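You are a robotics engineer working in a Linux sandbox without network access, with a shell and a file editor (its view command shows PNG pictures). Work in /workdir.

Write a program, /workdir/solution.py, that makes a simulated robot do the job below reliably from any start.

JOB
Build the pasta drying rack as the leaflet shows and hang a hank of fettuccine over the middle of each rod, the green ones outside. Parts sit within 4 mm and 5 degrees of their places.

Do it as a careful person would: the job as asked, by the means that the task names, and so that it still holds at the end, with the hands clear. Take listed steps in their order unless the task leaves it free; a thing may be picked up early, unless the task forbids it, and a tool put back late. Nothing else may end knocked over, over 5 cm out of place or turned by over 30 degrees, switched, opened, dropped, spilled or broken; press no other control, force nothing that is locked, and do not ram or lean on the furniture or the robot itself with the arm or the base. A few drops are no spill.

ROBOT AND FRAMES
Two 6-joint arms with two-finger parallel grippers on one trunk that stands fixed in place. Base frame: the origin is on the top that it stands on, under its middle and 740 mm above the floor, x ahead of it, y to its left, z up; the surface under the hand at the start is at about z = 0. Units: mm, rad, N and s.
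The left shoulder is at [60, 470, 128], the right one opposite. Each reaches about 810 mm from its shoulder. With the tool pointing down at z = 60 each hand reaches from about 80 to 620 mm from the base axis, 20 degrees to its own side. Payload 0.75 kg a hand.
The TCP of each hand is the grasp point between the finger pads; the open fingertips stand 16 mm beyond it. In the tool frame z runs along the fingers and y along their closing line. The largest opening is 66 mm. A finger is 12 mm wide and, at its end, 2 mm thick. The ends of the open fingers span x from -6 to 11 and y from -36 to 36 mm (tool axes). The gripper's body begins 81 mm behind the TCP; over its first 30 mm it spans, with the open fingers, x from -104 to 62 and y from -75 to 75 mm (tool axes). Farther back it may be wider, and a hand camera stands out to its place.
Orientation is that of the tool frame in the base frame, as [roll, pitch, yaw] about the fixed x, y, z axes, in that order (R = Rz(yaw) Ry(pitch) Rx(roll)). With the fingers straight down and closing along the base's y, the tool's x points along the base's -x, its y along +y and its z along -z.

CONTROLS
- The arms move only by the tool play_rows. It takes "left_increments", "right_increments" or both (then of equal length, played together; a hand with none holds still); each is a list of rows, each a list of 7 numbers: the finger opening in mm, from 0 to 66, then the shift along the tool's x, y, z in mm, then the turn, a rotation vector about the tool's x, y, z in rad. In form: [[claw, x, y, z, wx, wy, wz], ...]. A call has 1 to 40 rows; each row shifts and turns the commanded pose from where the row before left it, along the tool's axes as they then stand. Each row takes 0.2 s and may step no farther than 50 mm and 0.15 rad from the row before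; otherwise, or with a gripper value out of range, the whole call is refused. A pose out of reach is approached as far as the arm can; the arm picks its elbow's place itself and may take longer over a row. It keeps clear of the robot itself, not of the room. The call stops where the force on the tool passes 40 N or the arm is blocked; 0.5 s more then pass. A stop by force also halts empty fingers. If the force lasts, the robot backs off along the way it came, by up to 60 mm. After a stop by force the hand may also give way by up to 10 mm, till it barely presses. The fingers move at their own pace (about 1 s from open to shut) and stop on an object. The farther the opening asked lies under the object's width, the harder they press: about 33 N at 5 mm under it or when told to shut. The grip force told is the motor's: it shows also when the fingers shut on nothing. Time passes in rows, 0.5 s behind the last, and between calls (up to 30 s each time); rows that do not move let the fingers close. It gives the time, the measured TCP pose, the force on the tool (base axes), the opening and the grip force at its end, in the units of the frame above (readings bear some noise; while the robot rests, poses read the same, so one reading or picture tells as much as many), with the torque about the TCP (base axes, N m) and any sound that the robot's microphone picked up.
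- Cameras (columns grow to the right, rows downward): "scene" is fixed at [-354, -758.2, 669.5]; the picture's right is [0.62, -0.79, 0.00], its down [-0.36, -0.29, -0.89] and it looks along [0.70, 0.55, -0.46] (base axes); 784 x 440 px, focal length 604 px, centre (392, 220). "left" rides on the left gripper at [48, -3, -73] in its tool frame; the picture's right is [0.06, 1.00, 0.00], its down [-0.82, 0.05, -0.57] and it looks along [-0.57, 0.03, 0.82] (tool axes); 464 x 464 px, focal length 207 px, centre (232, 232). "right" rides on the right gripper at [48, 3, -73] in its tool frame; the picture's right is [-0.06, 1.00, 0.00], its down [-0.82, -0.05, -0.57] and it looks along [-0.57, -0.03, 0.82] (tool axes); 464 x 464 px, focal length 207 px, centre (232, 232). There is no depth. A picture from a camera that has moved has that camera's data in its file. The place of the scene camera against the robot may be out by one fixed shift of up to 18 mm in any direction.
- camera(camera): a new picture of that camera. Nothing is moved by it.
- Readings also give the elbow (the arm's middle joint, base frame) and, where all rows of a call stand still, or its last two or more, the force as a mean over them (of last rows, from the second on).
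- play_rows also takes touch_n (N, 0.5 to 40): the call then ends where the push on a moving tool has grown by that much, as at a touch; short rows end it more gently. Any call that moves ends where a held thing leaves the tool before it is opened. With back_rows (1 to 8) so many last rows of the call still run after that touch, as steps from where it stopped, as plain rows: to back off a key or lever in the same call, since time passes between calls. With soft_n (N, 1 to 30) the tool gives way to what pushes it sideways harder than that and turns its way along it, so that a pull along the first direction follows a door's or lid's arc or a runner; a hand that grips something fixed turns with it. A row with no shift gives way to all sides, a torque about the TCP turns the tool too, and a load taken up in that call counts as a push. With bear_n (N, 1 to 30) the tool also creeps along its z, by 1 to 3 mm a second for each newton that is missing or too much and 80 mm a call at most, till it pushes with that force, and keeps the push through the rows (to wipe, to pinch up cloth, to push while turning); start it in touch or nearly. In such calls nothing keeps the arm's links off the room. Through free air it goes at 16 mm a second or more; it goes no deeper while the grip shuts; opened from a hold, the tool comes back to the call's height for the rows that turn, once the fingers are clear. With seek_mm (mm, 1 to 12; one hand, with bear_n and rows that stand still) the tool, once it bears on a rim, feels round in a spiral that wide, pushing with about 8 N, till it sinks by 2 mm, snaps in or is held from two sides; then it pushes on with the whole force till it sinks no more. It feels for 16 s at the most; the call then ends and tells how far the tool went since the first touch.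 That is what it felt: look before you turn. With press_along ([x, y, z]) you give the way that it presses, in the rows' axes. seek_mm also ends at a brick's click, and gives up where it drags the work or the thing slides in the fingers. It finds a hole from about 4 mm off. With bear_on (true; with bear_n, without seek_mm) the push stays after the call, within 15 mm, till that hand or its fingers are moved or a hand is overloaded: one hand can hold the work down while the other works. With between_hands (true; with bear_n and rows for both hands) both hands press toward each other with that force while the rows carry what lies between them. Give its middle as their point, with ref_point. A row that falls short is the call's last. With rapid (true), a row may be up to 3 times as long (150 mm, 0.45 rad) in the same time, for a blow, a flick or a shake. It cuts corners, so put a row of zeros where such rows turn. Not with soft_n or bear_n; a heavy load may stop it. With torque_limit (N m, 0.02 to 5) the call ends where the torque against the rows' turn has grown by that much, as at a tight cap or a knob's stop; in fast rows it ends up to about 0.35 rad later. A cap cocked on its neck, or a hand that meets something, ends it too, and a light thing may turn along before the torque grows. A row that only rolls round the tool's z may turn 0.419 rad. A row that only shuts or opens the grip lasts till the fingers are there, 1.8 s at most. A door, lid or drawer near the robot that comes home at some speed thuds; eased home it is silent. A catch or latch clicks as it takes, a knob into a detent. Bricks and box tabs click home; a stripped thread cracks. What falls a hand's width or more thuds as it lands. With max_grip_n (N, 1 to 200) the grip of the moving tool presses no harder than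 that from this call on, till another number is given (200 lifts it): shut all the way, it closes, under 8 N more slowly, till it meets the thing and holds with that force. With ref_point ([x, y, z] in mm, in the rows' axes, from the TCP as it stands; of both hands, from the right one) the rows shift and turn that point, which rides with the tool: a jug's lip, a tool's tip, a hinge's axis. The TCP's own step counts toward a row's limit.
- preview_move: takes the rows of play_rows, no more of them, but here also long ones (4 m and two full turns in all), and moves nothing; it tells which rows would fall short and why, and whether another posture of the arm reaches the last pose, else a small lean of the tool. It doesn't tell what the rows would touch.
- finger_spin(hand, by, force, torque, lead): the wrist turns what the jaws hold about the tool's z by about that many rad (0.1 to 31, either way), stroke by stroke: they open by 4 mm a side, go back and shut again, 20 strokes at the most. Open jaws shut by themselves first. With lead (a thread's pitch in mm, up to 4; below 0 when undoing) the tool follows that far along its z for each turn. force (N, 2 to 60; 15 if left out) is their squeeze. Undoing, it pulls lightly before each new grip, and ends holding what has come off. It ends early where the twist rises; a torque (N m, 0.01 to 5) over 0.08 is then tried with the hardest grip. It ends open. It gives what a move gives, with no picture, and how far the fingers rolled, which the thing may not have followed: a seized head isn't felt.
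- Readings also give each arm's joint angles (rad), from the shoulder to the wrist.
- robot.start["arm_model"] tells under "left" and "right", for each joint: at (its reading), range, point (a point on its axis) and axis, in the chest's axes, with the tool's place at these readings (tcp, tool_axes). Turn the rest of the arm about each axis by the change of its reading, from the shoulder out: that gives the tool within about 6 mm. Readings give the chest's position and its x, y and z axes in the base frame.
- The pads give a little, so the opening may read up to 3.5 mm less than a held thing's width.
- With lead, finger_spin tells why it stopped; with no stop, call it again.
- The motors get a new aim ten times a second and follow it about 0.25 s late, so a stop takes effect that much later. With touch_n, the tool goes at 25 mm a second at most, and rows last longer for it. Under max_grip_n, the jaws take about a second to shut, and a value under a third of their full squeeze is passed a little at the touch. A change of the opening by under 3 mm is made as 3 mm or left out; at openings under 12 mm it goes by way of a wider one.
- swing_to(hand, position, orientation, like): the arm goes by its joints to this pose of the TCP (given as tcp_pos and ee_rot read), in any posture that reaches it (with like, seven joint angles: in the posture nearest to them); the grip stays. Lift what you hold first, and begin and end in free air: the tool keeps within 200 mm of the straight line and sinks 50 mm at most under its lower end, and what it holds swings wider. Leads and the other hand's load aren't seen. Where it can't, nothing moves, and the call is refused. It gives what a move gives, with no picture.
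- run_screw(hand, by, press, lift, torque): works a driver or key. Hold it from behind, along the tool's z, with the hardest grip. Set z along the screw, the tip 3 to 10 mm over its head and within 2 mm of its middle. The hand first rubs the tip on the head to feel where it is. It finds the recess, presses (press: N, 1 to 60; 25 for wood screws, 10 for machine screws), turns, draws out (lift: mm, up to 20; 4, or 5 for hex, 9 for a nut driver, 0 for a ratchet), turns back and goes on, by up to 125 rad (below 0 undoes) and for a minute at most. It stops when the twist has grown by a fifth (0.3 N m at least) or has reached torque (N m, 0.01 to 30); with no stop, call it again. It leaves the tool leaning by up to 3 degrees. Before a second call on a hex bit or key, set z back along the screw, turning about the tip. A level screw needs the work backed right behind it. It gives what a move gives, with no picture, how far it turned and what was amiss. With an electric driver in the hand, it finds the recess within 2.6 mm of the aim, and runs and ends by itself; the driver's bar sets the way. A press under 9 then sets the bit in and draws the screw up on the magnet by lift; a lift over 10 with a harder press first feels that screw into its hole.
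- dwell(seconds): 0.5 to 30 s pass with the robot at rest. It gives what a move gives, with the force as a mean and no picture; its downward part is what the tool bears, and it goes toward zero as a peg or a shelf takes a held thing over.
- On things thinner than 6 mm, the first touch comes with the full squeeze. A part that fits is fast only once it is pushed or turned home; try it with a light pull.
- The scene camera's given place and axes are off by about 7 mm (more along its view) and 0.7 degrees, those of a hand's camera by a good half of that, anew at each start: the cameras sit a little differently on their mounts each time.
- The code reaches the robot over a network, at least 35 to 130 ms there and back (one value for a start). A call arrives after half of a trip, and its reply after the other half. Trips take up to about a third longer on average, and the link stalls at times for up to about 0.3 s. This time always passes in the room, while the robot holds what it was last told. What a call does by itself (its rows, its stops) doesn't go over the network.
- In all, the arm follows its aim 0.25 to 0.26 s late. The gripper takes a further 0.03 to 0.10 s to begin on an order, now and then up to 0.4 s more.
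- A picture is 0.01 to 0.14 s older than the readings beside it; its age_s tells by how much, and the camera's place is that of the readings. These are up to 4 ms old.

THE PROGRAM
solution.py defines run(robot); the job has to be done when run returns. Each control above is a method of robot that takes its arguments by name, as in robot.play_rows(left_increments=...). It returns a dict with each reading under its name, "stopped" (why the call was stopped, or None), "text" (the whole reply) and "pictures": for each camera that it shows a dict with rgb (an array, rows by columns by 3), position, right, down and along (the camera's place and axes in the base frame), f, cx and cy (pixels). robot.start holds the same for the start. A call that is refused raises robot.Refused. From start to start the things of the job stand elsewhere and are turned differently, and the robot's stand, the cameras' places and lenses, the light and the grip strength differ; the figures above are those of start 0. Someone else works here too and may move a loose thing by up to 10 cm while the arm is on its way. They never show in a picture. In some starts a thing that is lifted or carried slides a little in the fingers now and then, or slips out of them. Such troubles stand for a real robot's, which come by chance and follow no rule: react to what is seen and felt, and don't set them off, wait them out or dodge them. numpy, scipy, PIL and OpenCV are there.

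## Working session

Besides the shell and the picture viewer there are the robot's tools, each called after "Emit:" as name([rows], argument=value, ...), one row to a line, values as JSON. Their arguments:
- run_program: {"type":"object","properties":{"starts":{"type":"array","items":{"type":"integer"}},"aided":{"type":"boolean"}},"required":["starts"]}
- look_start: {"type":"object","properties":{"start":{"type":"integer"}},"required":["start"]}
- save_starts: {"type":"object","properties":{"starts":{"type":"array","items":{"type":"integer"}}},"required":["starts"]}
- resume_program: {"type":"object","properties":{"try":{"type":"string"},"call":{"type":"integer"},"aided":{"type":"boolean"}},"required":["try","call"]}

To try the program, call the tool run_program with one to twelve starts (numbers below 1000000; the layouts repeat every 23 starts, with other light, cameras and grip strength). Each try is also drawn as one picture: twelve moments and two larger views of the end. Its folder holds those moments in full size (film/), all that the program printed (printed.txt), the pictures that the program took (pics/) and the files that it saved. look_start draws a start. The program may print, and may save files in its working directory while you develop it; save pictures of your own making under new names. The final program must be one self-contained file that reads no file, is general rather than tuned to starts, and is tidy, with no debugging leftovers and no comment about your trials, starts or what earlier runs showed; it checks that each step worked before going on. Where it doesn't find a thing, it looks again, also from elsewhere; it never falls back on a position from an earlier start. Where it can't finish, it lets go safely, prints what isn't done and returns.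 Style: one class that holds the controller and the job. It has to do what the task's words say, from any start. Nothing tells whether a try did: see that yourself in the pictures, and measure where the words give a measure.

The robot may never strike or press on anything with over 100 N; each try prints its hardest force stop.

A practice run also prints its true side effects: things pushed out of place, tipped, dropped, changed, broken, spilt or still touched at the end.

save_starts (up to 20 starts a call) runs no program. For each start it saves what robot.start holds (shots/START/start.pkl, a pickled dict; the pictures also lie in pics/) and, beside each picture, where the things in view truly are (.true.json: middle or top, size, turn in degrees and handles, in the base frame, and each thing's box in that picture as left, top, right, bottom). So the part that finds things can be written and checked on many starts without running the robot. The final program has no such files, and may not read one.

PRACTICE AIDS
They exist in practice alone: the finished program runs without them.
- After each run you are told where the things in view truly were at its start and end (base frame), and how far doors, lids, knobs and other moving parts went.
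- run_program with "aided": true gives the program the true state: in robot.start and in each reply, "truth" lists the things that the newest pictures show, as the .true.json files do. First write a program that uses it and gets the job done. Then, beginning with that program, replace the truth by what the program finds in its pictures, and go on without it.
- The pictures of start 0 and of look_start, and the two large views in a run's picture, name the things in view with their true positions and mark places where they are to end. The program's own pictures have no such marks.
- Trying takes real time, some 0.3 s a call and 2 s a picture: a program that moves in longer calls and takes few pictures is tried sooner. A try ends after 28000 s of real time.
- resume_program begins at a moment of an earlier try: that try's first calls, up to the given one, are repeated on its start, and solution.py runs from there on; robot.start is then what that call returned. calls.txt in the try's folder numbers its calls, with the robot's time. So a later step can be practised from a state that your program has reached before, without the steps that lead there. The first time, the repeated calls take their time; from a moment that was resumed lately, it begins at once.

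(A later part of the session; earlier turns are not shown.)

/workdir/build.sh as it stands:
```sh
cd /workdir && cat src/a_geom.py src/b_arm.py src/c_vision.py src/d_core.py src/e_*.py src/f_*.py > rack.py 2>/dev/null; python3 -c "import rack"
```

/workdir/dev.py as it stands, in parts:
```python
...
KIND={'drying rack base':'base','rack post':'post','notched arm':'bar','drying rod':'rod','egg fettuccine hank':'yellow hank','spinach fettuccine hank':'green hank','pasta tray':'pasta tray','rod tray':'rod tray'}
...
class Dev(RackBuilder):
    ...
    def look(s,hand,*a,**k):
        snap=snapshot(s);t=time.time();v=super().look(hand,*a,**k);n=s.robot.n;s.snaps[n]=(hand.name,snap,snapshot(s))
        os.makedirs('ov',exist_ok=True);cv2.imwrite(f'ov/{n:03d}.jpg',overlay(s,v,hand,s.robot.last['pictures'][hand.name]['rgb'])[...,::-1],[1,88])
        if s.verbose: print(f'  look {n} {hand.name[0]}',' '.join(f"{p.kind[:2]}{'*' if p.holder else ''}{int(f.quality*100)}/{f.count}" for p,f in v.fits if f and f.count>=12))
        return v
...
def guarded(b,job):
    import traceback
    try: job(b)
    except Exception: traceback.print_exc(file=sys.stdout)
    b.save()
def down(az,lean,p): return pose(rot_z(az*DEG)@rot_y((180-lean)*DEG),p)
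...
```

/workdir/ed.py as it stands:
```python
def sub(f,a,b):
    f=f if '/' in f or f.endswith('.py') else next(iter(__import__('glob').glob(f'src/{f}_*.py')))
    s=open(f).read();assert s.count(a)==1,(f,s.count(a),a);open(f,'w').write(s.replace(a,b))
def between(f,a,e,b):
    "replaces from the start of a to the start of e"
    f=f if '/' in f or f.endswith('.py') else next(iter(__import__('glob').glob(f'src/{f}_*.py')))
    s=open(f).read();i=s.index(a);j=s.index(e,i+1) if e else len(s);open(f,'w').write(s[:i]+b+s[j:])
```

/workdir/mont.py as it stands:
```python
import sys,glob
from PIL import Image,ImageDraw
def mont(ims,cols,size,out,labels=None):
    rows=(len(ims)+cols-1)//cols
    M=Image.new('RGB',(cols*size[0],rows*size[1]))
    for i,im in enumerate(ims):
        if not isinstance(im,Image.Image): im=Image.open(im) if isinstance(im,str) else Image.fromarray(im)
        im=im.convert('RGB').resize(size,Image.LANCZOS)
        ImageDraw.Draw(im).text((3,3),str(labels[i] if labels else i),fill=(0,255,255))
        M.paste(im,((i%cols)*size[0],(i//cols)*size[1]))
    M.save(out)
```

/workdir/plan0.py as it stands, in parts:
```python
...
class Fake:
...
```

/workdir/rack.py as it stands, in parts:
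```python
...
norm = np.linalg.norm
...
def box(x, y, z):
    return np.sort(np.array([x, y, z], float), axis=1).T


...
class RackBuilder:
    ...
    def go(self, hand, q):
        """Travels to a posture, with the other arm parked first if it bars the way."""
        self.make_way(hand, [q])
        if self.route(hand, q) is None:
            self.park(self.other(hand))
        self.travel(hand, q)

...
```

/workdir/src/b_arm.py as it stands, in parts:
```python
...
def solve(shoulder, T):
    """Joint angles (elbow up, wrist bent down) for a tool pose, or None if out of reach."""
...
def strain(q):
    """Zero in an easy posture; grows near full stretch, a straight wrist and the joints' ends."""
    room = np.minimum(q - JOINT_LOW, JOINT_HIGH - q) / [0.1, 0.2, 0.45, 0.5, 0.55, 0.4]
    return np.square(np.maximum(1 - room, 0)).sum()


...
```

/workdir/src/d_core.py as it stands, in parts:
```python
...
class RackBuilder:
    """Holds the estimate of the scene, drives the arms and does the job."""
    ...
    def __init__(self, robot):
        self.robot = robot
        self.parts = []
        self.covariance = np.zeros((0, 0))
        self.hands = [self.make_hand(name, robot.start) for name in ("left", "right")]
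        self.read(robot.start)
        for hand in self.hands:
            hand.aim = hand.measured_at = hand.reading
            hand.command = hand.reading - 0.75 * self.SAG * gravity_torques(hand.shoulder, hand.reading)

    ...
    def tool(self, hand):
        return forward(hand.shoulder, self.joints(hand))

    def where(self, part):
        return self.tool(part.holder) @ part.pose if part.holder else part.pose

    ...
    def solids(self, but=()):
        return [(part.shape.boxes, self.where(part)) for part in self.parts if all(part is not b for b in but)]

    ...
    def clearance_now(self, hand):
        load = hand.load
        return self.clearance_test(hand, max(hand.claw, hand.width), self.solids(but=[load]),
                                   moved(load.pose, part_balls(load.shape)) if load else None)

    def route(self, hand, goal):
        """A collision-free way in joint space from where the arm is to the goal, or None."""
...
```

```bash
cd /workdir && python3 -c "
from mont import mont
ims=[f'shots/{n}/pics/000_{c}.png' for n in (1,4,6,9,11,7) for c in ('left','right')]
mont(ims,4,(464,464),'v/m.png',[i[6:] for i in ims])
ims=[f'shots/{n}/pics/000_scene.png' for n in (1,4,6,9,11,7)]
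mont(ims,2,(784,440),'v/m2.png',[i[6:] for i in ims])
"; ls runs/021_start0/pics | head; ls runs/021_start0/pics | wc -l
```

```text
000_left.json
000_left.png
000_right.json
000_right.png
000_scene.json
000_scene.png
001_right.json
001_right.png
002_left.json
002_left.png
246
```

View /workdir/v/m.png

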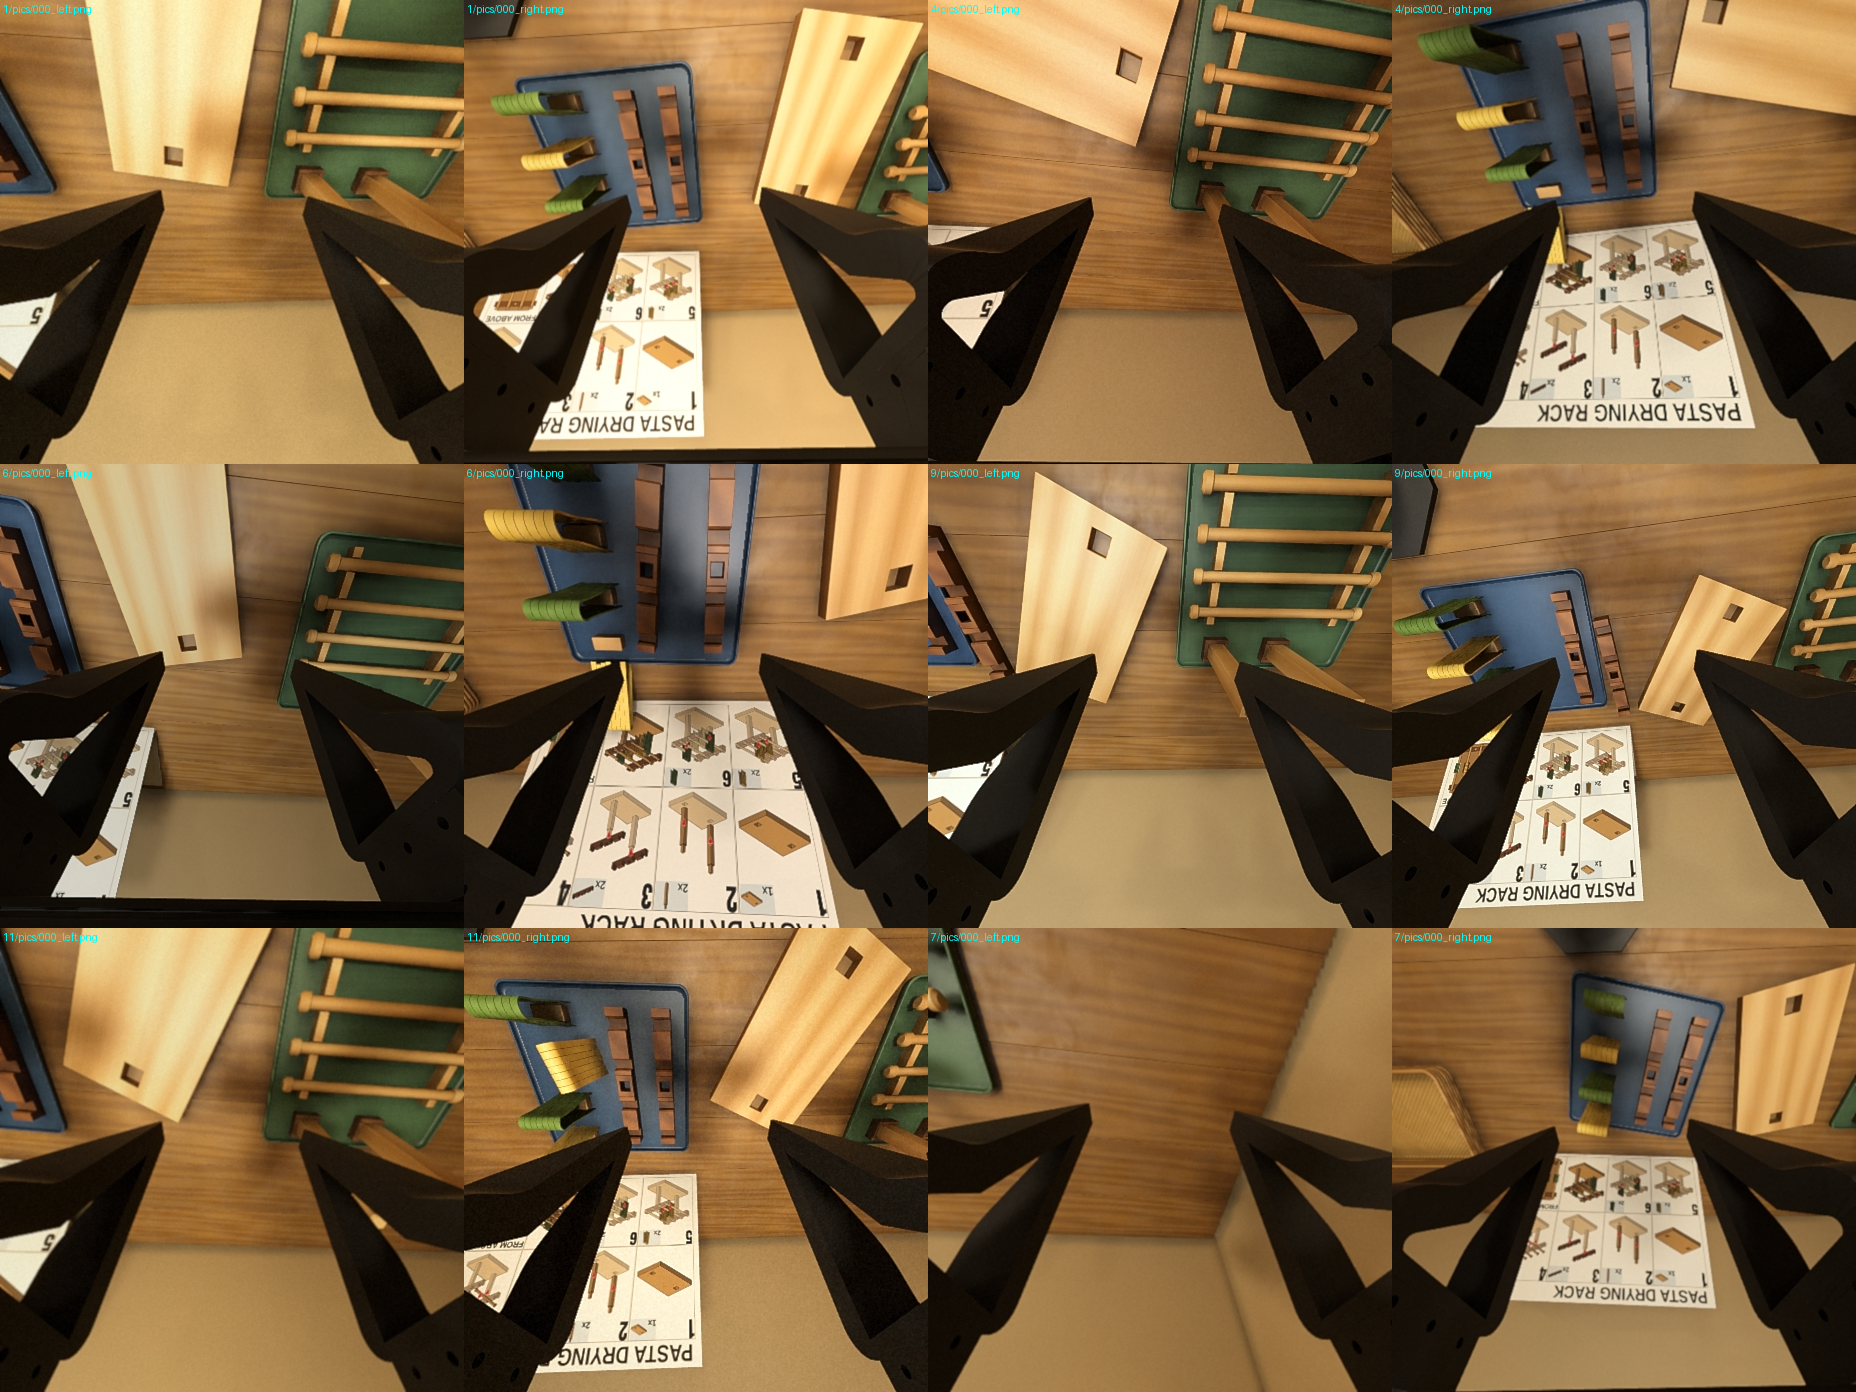

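View /workdir/v/m2.png

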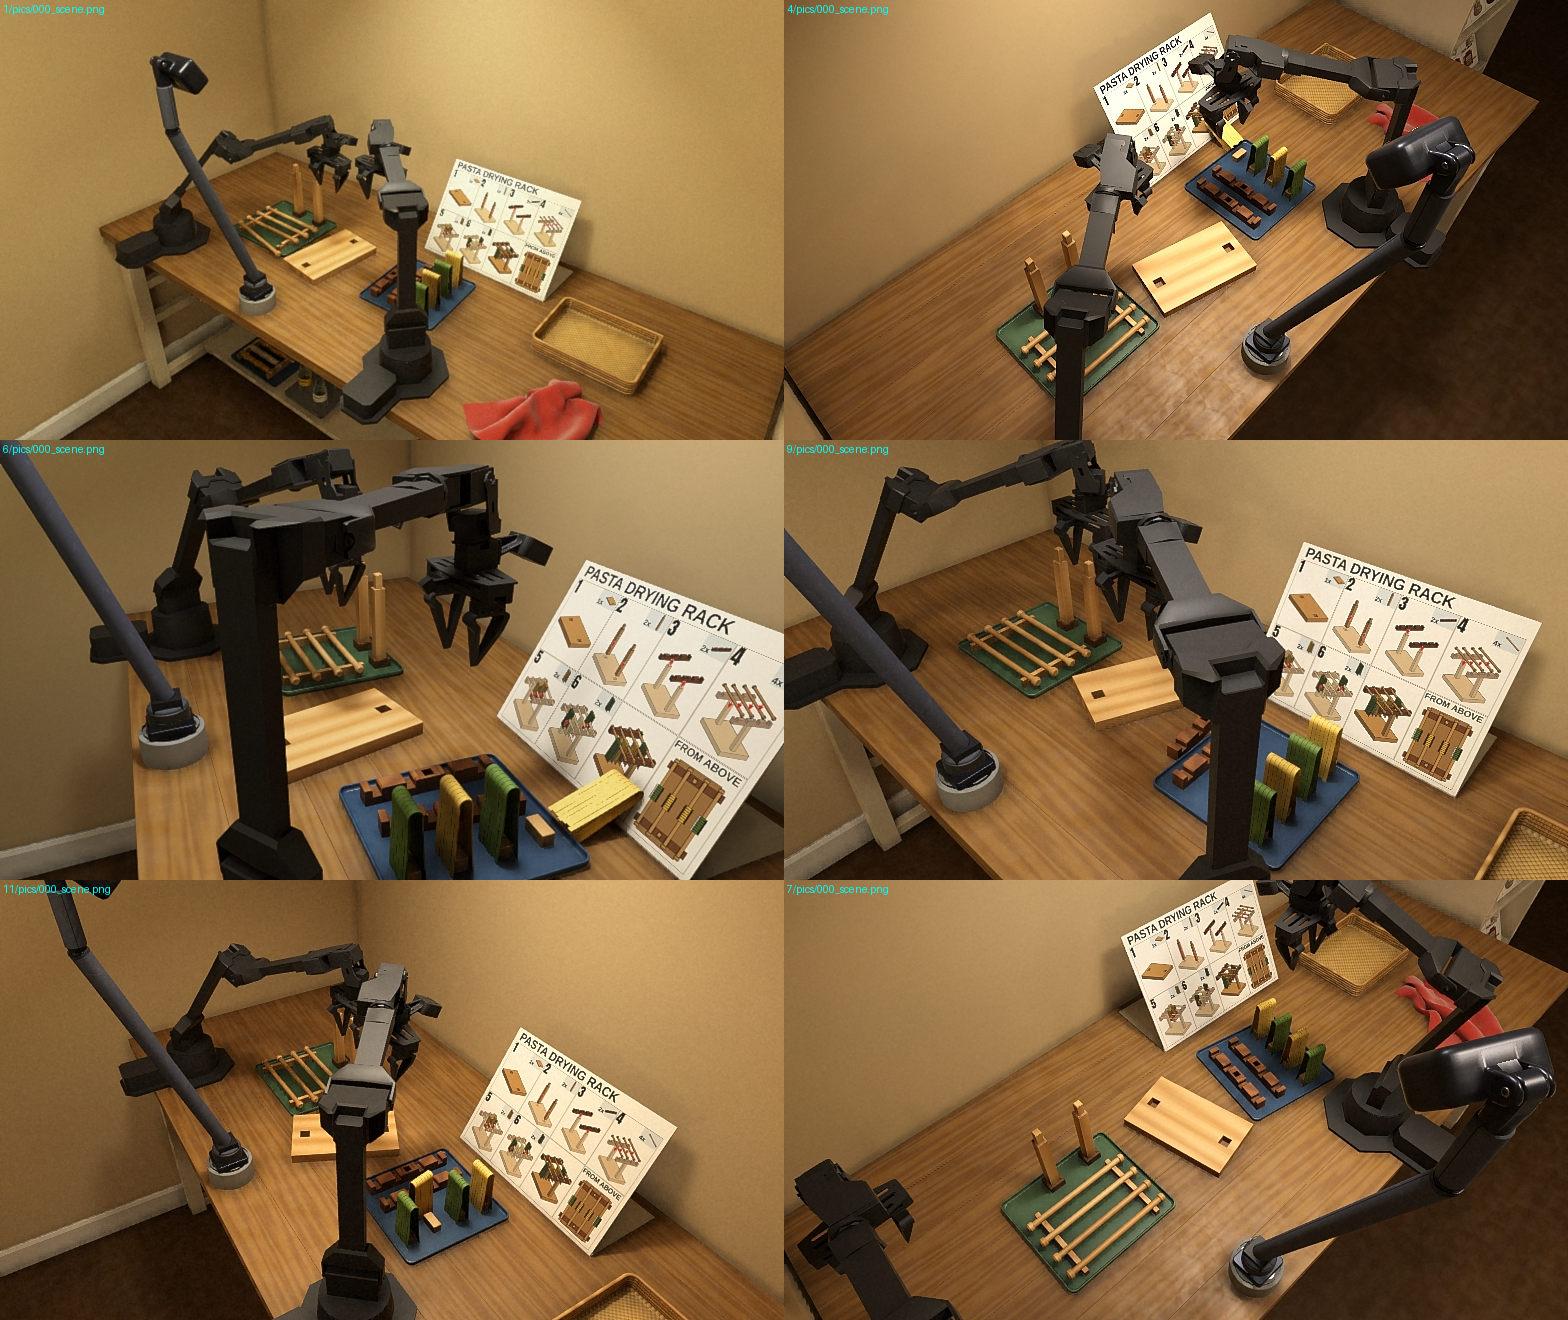

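```bash
cd /workdir && cp solution.py exp_full021.py && python3 - <<'E'
from dev import *
from plan0 import Fake
import json
for n in range(23):
    b=RackBuilder(Fake(n));T={}
    for c in ['scene','left','right']:
        for t in json.load(open(f'shots/{n}/pics/000_{c}.true.json'))['things']: T[(t['name'],tuple(t['centre']))]=t
    lf=[(t['centre'],t['yaw']) for t in T.values() if t['name']=='leaflet']
    print(n,[b.tool(h)[:3,3].round() for h in b.hands],lf,{t['name']:t['centre'] for t in T.values() if t['name'] not in KIND and t['name']!='leaflet'})
L,R=b.hands
for h,s in ((L,1),(R,-1)):
  for p,az,lean in (((320,330*s,320),0,0),((330,110*s,320),-30*s,0),((270,330*s,290),-65*s,12),((270,230*s,290),10*s,20),((330,0*s,300),-80*s,10)):
    q=solve(h.shoulder,down(az,lean,p));print(h.name,p,az,lean,q,None if q is None else strain(q))
E
```

```text
0 [array([287.,  28., 227.]), array([ 317., -272.,  252.])] [([616.0, -462.0, 133.0], -89.0)] {}
1 [array([349.,  48., 226.]), array([ 294., -195.,  285.])] [([612.0, -410.0, 133.0], -92.0)] {}
2 [array([287.,  25., 226.]), array([ 287., -206.,  297.])] [([610.0, -380.0, 133.0], -90.0)] {}
3 [array([350.,  40., 227.]), array([ 345., -340.,  229.])] [([610.0, -430.0, 133.0], -90.0)] {}
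4 [array([345.,  70., 227.]), array([ 341., -242.,  274.])] [([611.0, -333.0, 133.0], -88.0)] {}
5 [array([337., 103., 227.]), array([ 306., -178.,  266.])] [([610.0, -384.0, 133.0], -88.0)] {}
6 [array([288.,  17., 226.]), array([ 360., -266.,  228.])] [([614.0, -326.0, 133.0], -91.0)] {}
7 [array([395., 470., 203.]), array([ 299., -415.,  351.])] [([615.0, -471.0, 133.0], -92.0)] {}
8 [array([397., 470., 299.]), array([ 291., -400.,  305.])] [([610.0, -480.0, 133.0], -90.0)] {}
9 [array([344.,  78., 255.]), array([ 241., -159.,  279.])] [] {}
10 [array([348.,  55., 227.]), array([ 240., -160.,  291.])] [] {}
11 [array([348.,  52., 226.]), array([ 306., -176.,  284.])] [([610.0, -383.0, 133.0], -90.0)] {}
12 [array([346.,  70., 227.]), array([ 275., -222.,  319.])] [([613.0, -282.0, 133.0], -92.0)] {}
13 [array([278.,  75., 274.]), array([ 338., -245.,  228.])] [([610.0, -380.0, 133.0], -90.0)] {}
14 [array([348.,  52., 226.]), array([ 332., -253.,  229.])] [([613.0, -373.0, 133.0], -91.0)] {}
15 [array([342.,  86., 227.]), array([ 362., -272.,  257.])] [([614.0, -429.0, 133.0], -88.0)] {}
16 [array([286.,  35., 271.]), array([ 356., -217.,  228.])] [([614.0, -384.0, 133.0], -90.0)] {}
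17 [array([350.,  42., 226.]), array([ 289., -202.,  229.])] [([610.0, -391.0, 133.0], -91.0)] {}
18 [array([351.,  35., 227.]), array([ 383., -389.,  286.])] [([618.0, -414.0, 133.0], -90.0)] {}
19 [array([288.,  14., 227.]), array([ 302., -290.,  331.])] [([615.0, -453.0, 133.0], -88.0)] {}
20 [array([395., 470., 203.]), array([ 289., -303.,  333.])] [([613.0, -468.0, 133.0], -89.0)] {}
21 [array([345.,  73., 227.]), array([ 347., -232.,  228.])] [([610.0, -380.0, 133.0], -90.0)] {}
22 [array([344.,  76., 226.]), array([ 292., -199.,  263.])] [([612.0, -373.0, 133.0], -91.0)] {}
left (320, 330, 320) 0 0 [-0.49 -0.17  1.45  0.    1.86 -0.49] 0.5576839248961307
left (330, 110, 320) -30 0 None None
left (270, 330, 290) -65 12 [-0.49 -0.45  1.81 -0.13  1.61  0.63] 0.08102572763932225
left (270, 230, 290) 10 20 [-1.06 -0.22  1.64  0.33  1.59 -1.2 ] 0.06906020746696785
left (330, 0, 300) -80 10 None None
right (320, -330, 320) 0 0 [ 0.49 -0.17  1.45 -0.    1.86  0.49] 0.5576839248961307
right (330, -110, 320) 30 0 None None
right (270, -330, 290) 65 12 [ 0.49 -0.45  1.81  0.13  1.61 -0.63] 0.08102572763932225
right (270, -230, 290) -10 20 [ 1.06 -0.22  1.64 -0.33  1.59  1.2 ] 0.06906020746696785
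right (330, 0, 300) 80 10 None None
```

```bash
cd /workdir && python3 - <<'E'
from ed import *
sub('d','''        return [(part.shape.boxes, self.where(part)) for part in self.parts if all(part is not b for b in but)]''',
'''        return self.fences + [(part.shape.boxes, self.where(part)) for part in self.parts if all(part is not b for b in but)]''')
sub('d','''        self.parts = []
''','''        self.parts = []
        self.fences = []
''')
E
sh build.sh
cat > solution.py <<'E'
import sys;sys.path.insert(0,'/workdir')
from dev import *
def run(robot): guarded(Dev(robot),job)
SURVEY=[(0,(320,260,310),0,0),(1,(320,-350,310),0,0),(1,(300,-220,300),65,12),(1,(290,-290,290),-25,15),(1,(390,-400,290),100,5),
 (0,(300,190,300),-65,12),(0,(270,170,290),20,15),(0,(370,330,300),-100,8)]
def job(b):
    b.verbose=0
    b.fences=[(np.array([box((170,700),(-600,420),(0,200))]),np.eye(4))]
    for h in b.hands: b.look(h,True)
    for i,p,az,lean in SURVEY:
        h=b.hands[i];b.go(h,solve(h.shoulder,down(az,lean,p)));b.look(h,True)
E
python3 - <<'E'
from solution import *
from plan0 import Fake
for n in (0,7,17):
  b=RackBuilder(Fake(n));b.fences=[(np.array([box((170,700),(-600,420),(0,200))]),np.eye(4))]
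  for i,p,az,lean in SURVEY:
    h=b.hands[i];q=solve(h.shoulder,down(az,lean,p));r=b.route(h,q) if q is not None else None
    print(i,q,strain(q),r is not None and norm(r[0]-h.reading).round(2),b.clearance_now(h)(q));h.reading=q
E
```

```text
0 [-0.68 -0.05  1.35  0.    1.84 -0.68] 0.49724865211577374 0.0 60.0
1 [ 0.43 -0.21  1.52 -0.    1.83  0.43] 0.4687143184214167 0.0 60.0
1 [ 0.76 -0.15  1.51  0.08  1.58 -0.36] 0.05834090663032868 0.0 60.0
1 [ 0.83 -0.27  1.68 -0.25  1.66  1.24] 0.14056621231606548 0.0 60.0
1 [ 0.16 -0.06  1.43  0.09  1.77 -1.57] 0.3311679469087795 0.0 60.0
0 [-0.83 -0.08  1.44 -0.06  1.58  0.3 ] 0.0597399853821847 0.0 60.0
0 [-1.1   0.01  1.38  0.26  1.72 -1.41] 0.23847026893355938 0.0 60.0
0 [-0.34 -0.06  1.4  -0.14  1.77  1.37] 0.33814714407570523 0.0 60.0
0 [-0.68 -0.05  1.35  0.    1.84 -0.68] 0.49752753522383003 0.19 60.0
1 [ 0.43 -0.21  1.52 -0.    1.83  0.43] 0.4687135668395915 0.0 60.0
1 [ 0.76 -0.15  1.51  0.08  1.58 -0.36] 0.058376999997575334 0.0 60.0
1 [ 0.83 -0.27  1.68 -0.25  1.66  1.24] 0.14033838084614952 0.0 60.0
1 [ 0.16 -0.06  1.43  0.09  1.77 -1.57] 0.3313529062951268 0.0 60.0
0 [-0.83 -0.08  1.44 -0.06  1.58  0.3 ] 0.05980854637907174 0.0 60.0
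0 [-1.1   0.01  1.38  0.26  1.72 -1.41] 0.2387498852036427 0.0 60.0
0 [-0.34 -0.06  1.4  -0.14  1.77  1.37] 0.33817906099596967 0.0 60.0
0 [-0.68 -0.05  1.35  0.    1.84 -0.68] 0.49557509323652127 0.0 60.0
1 [ 0.43 -0.21  1.52 -0.    1.83  0.43] 0.4670153869475478 0.0 60.0
1 [ 0.76 -0.15  1.51  0.08  1.58 -0.36] 0.057751545086927106 0.0 60.0
1 [ 0.83 -0.27  1.68 -0.25  1.66  1.24] 0.13957176637074759 0.0 60.0
1 [ 0.16 -0.06  1.43  0.09  1.77 -1.57] 0.3297869514685561 0.0 60.0
0 [-0.83 -0.08  1.44 -0.06  1.58  0.3 ] 0.05915201893176008 0.0 60.0
0 [-1.1   0.01  1.38  0.26  1.72 -1.41] 0.2375980276263634 0.0 60.0
0 [-0.34 -0.06  1.41 -0.14  1.77  1.37] 0.33657703856164084 0.0 60.0
```

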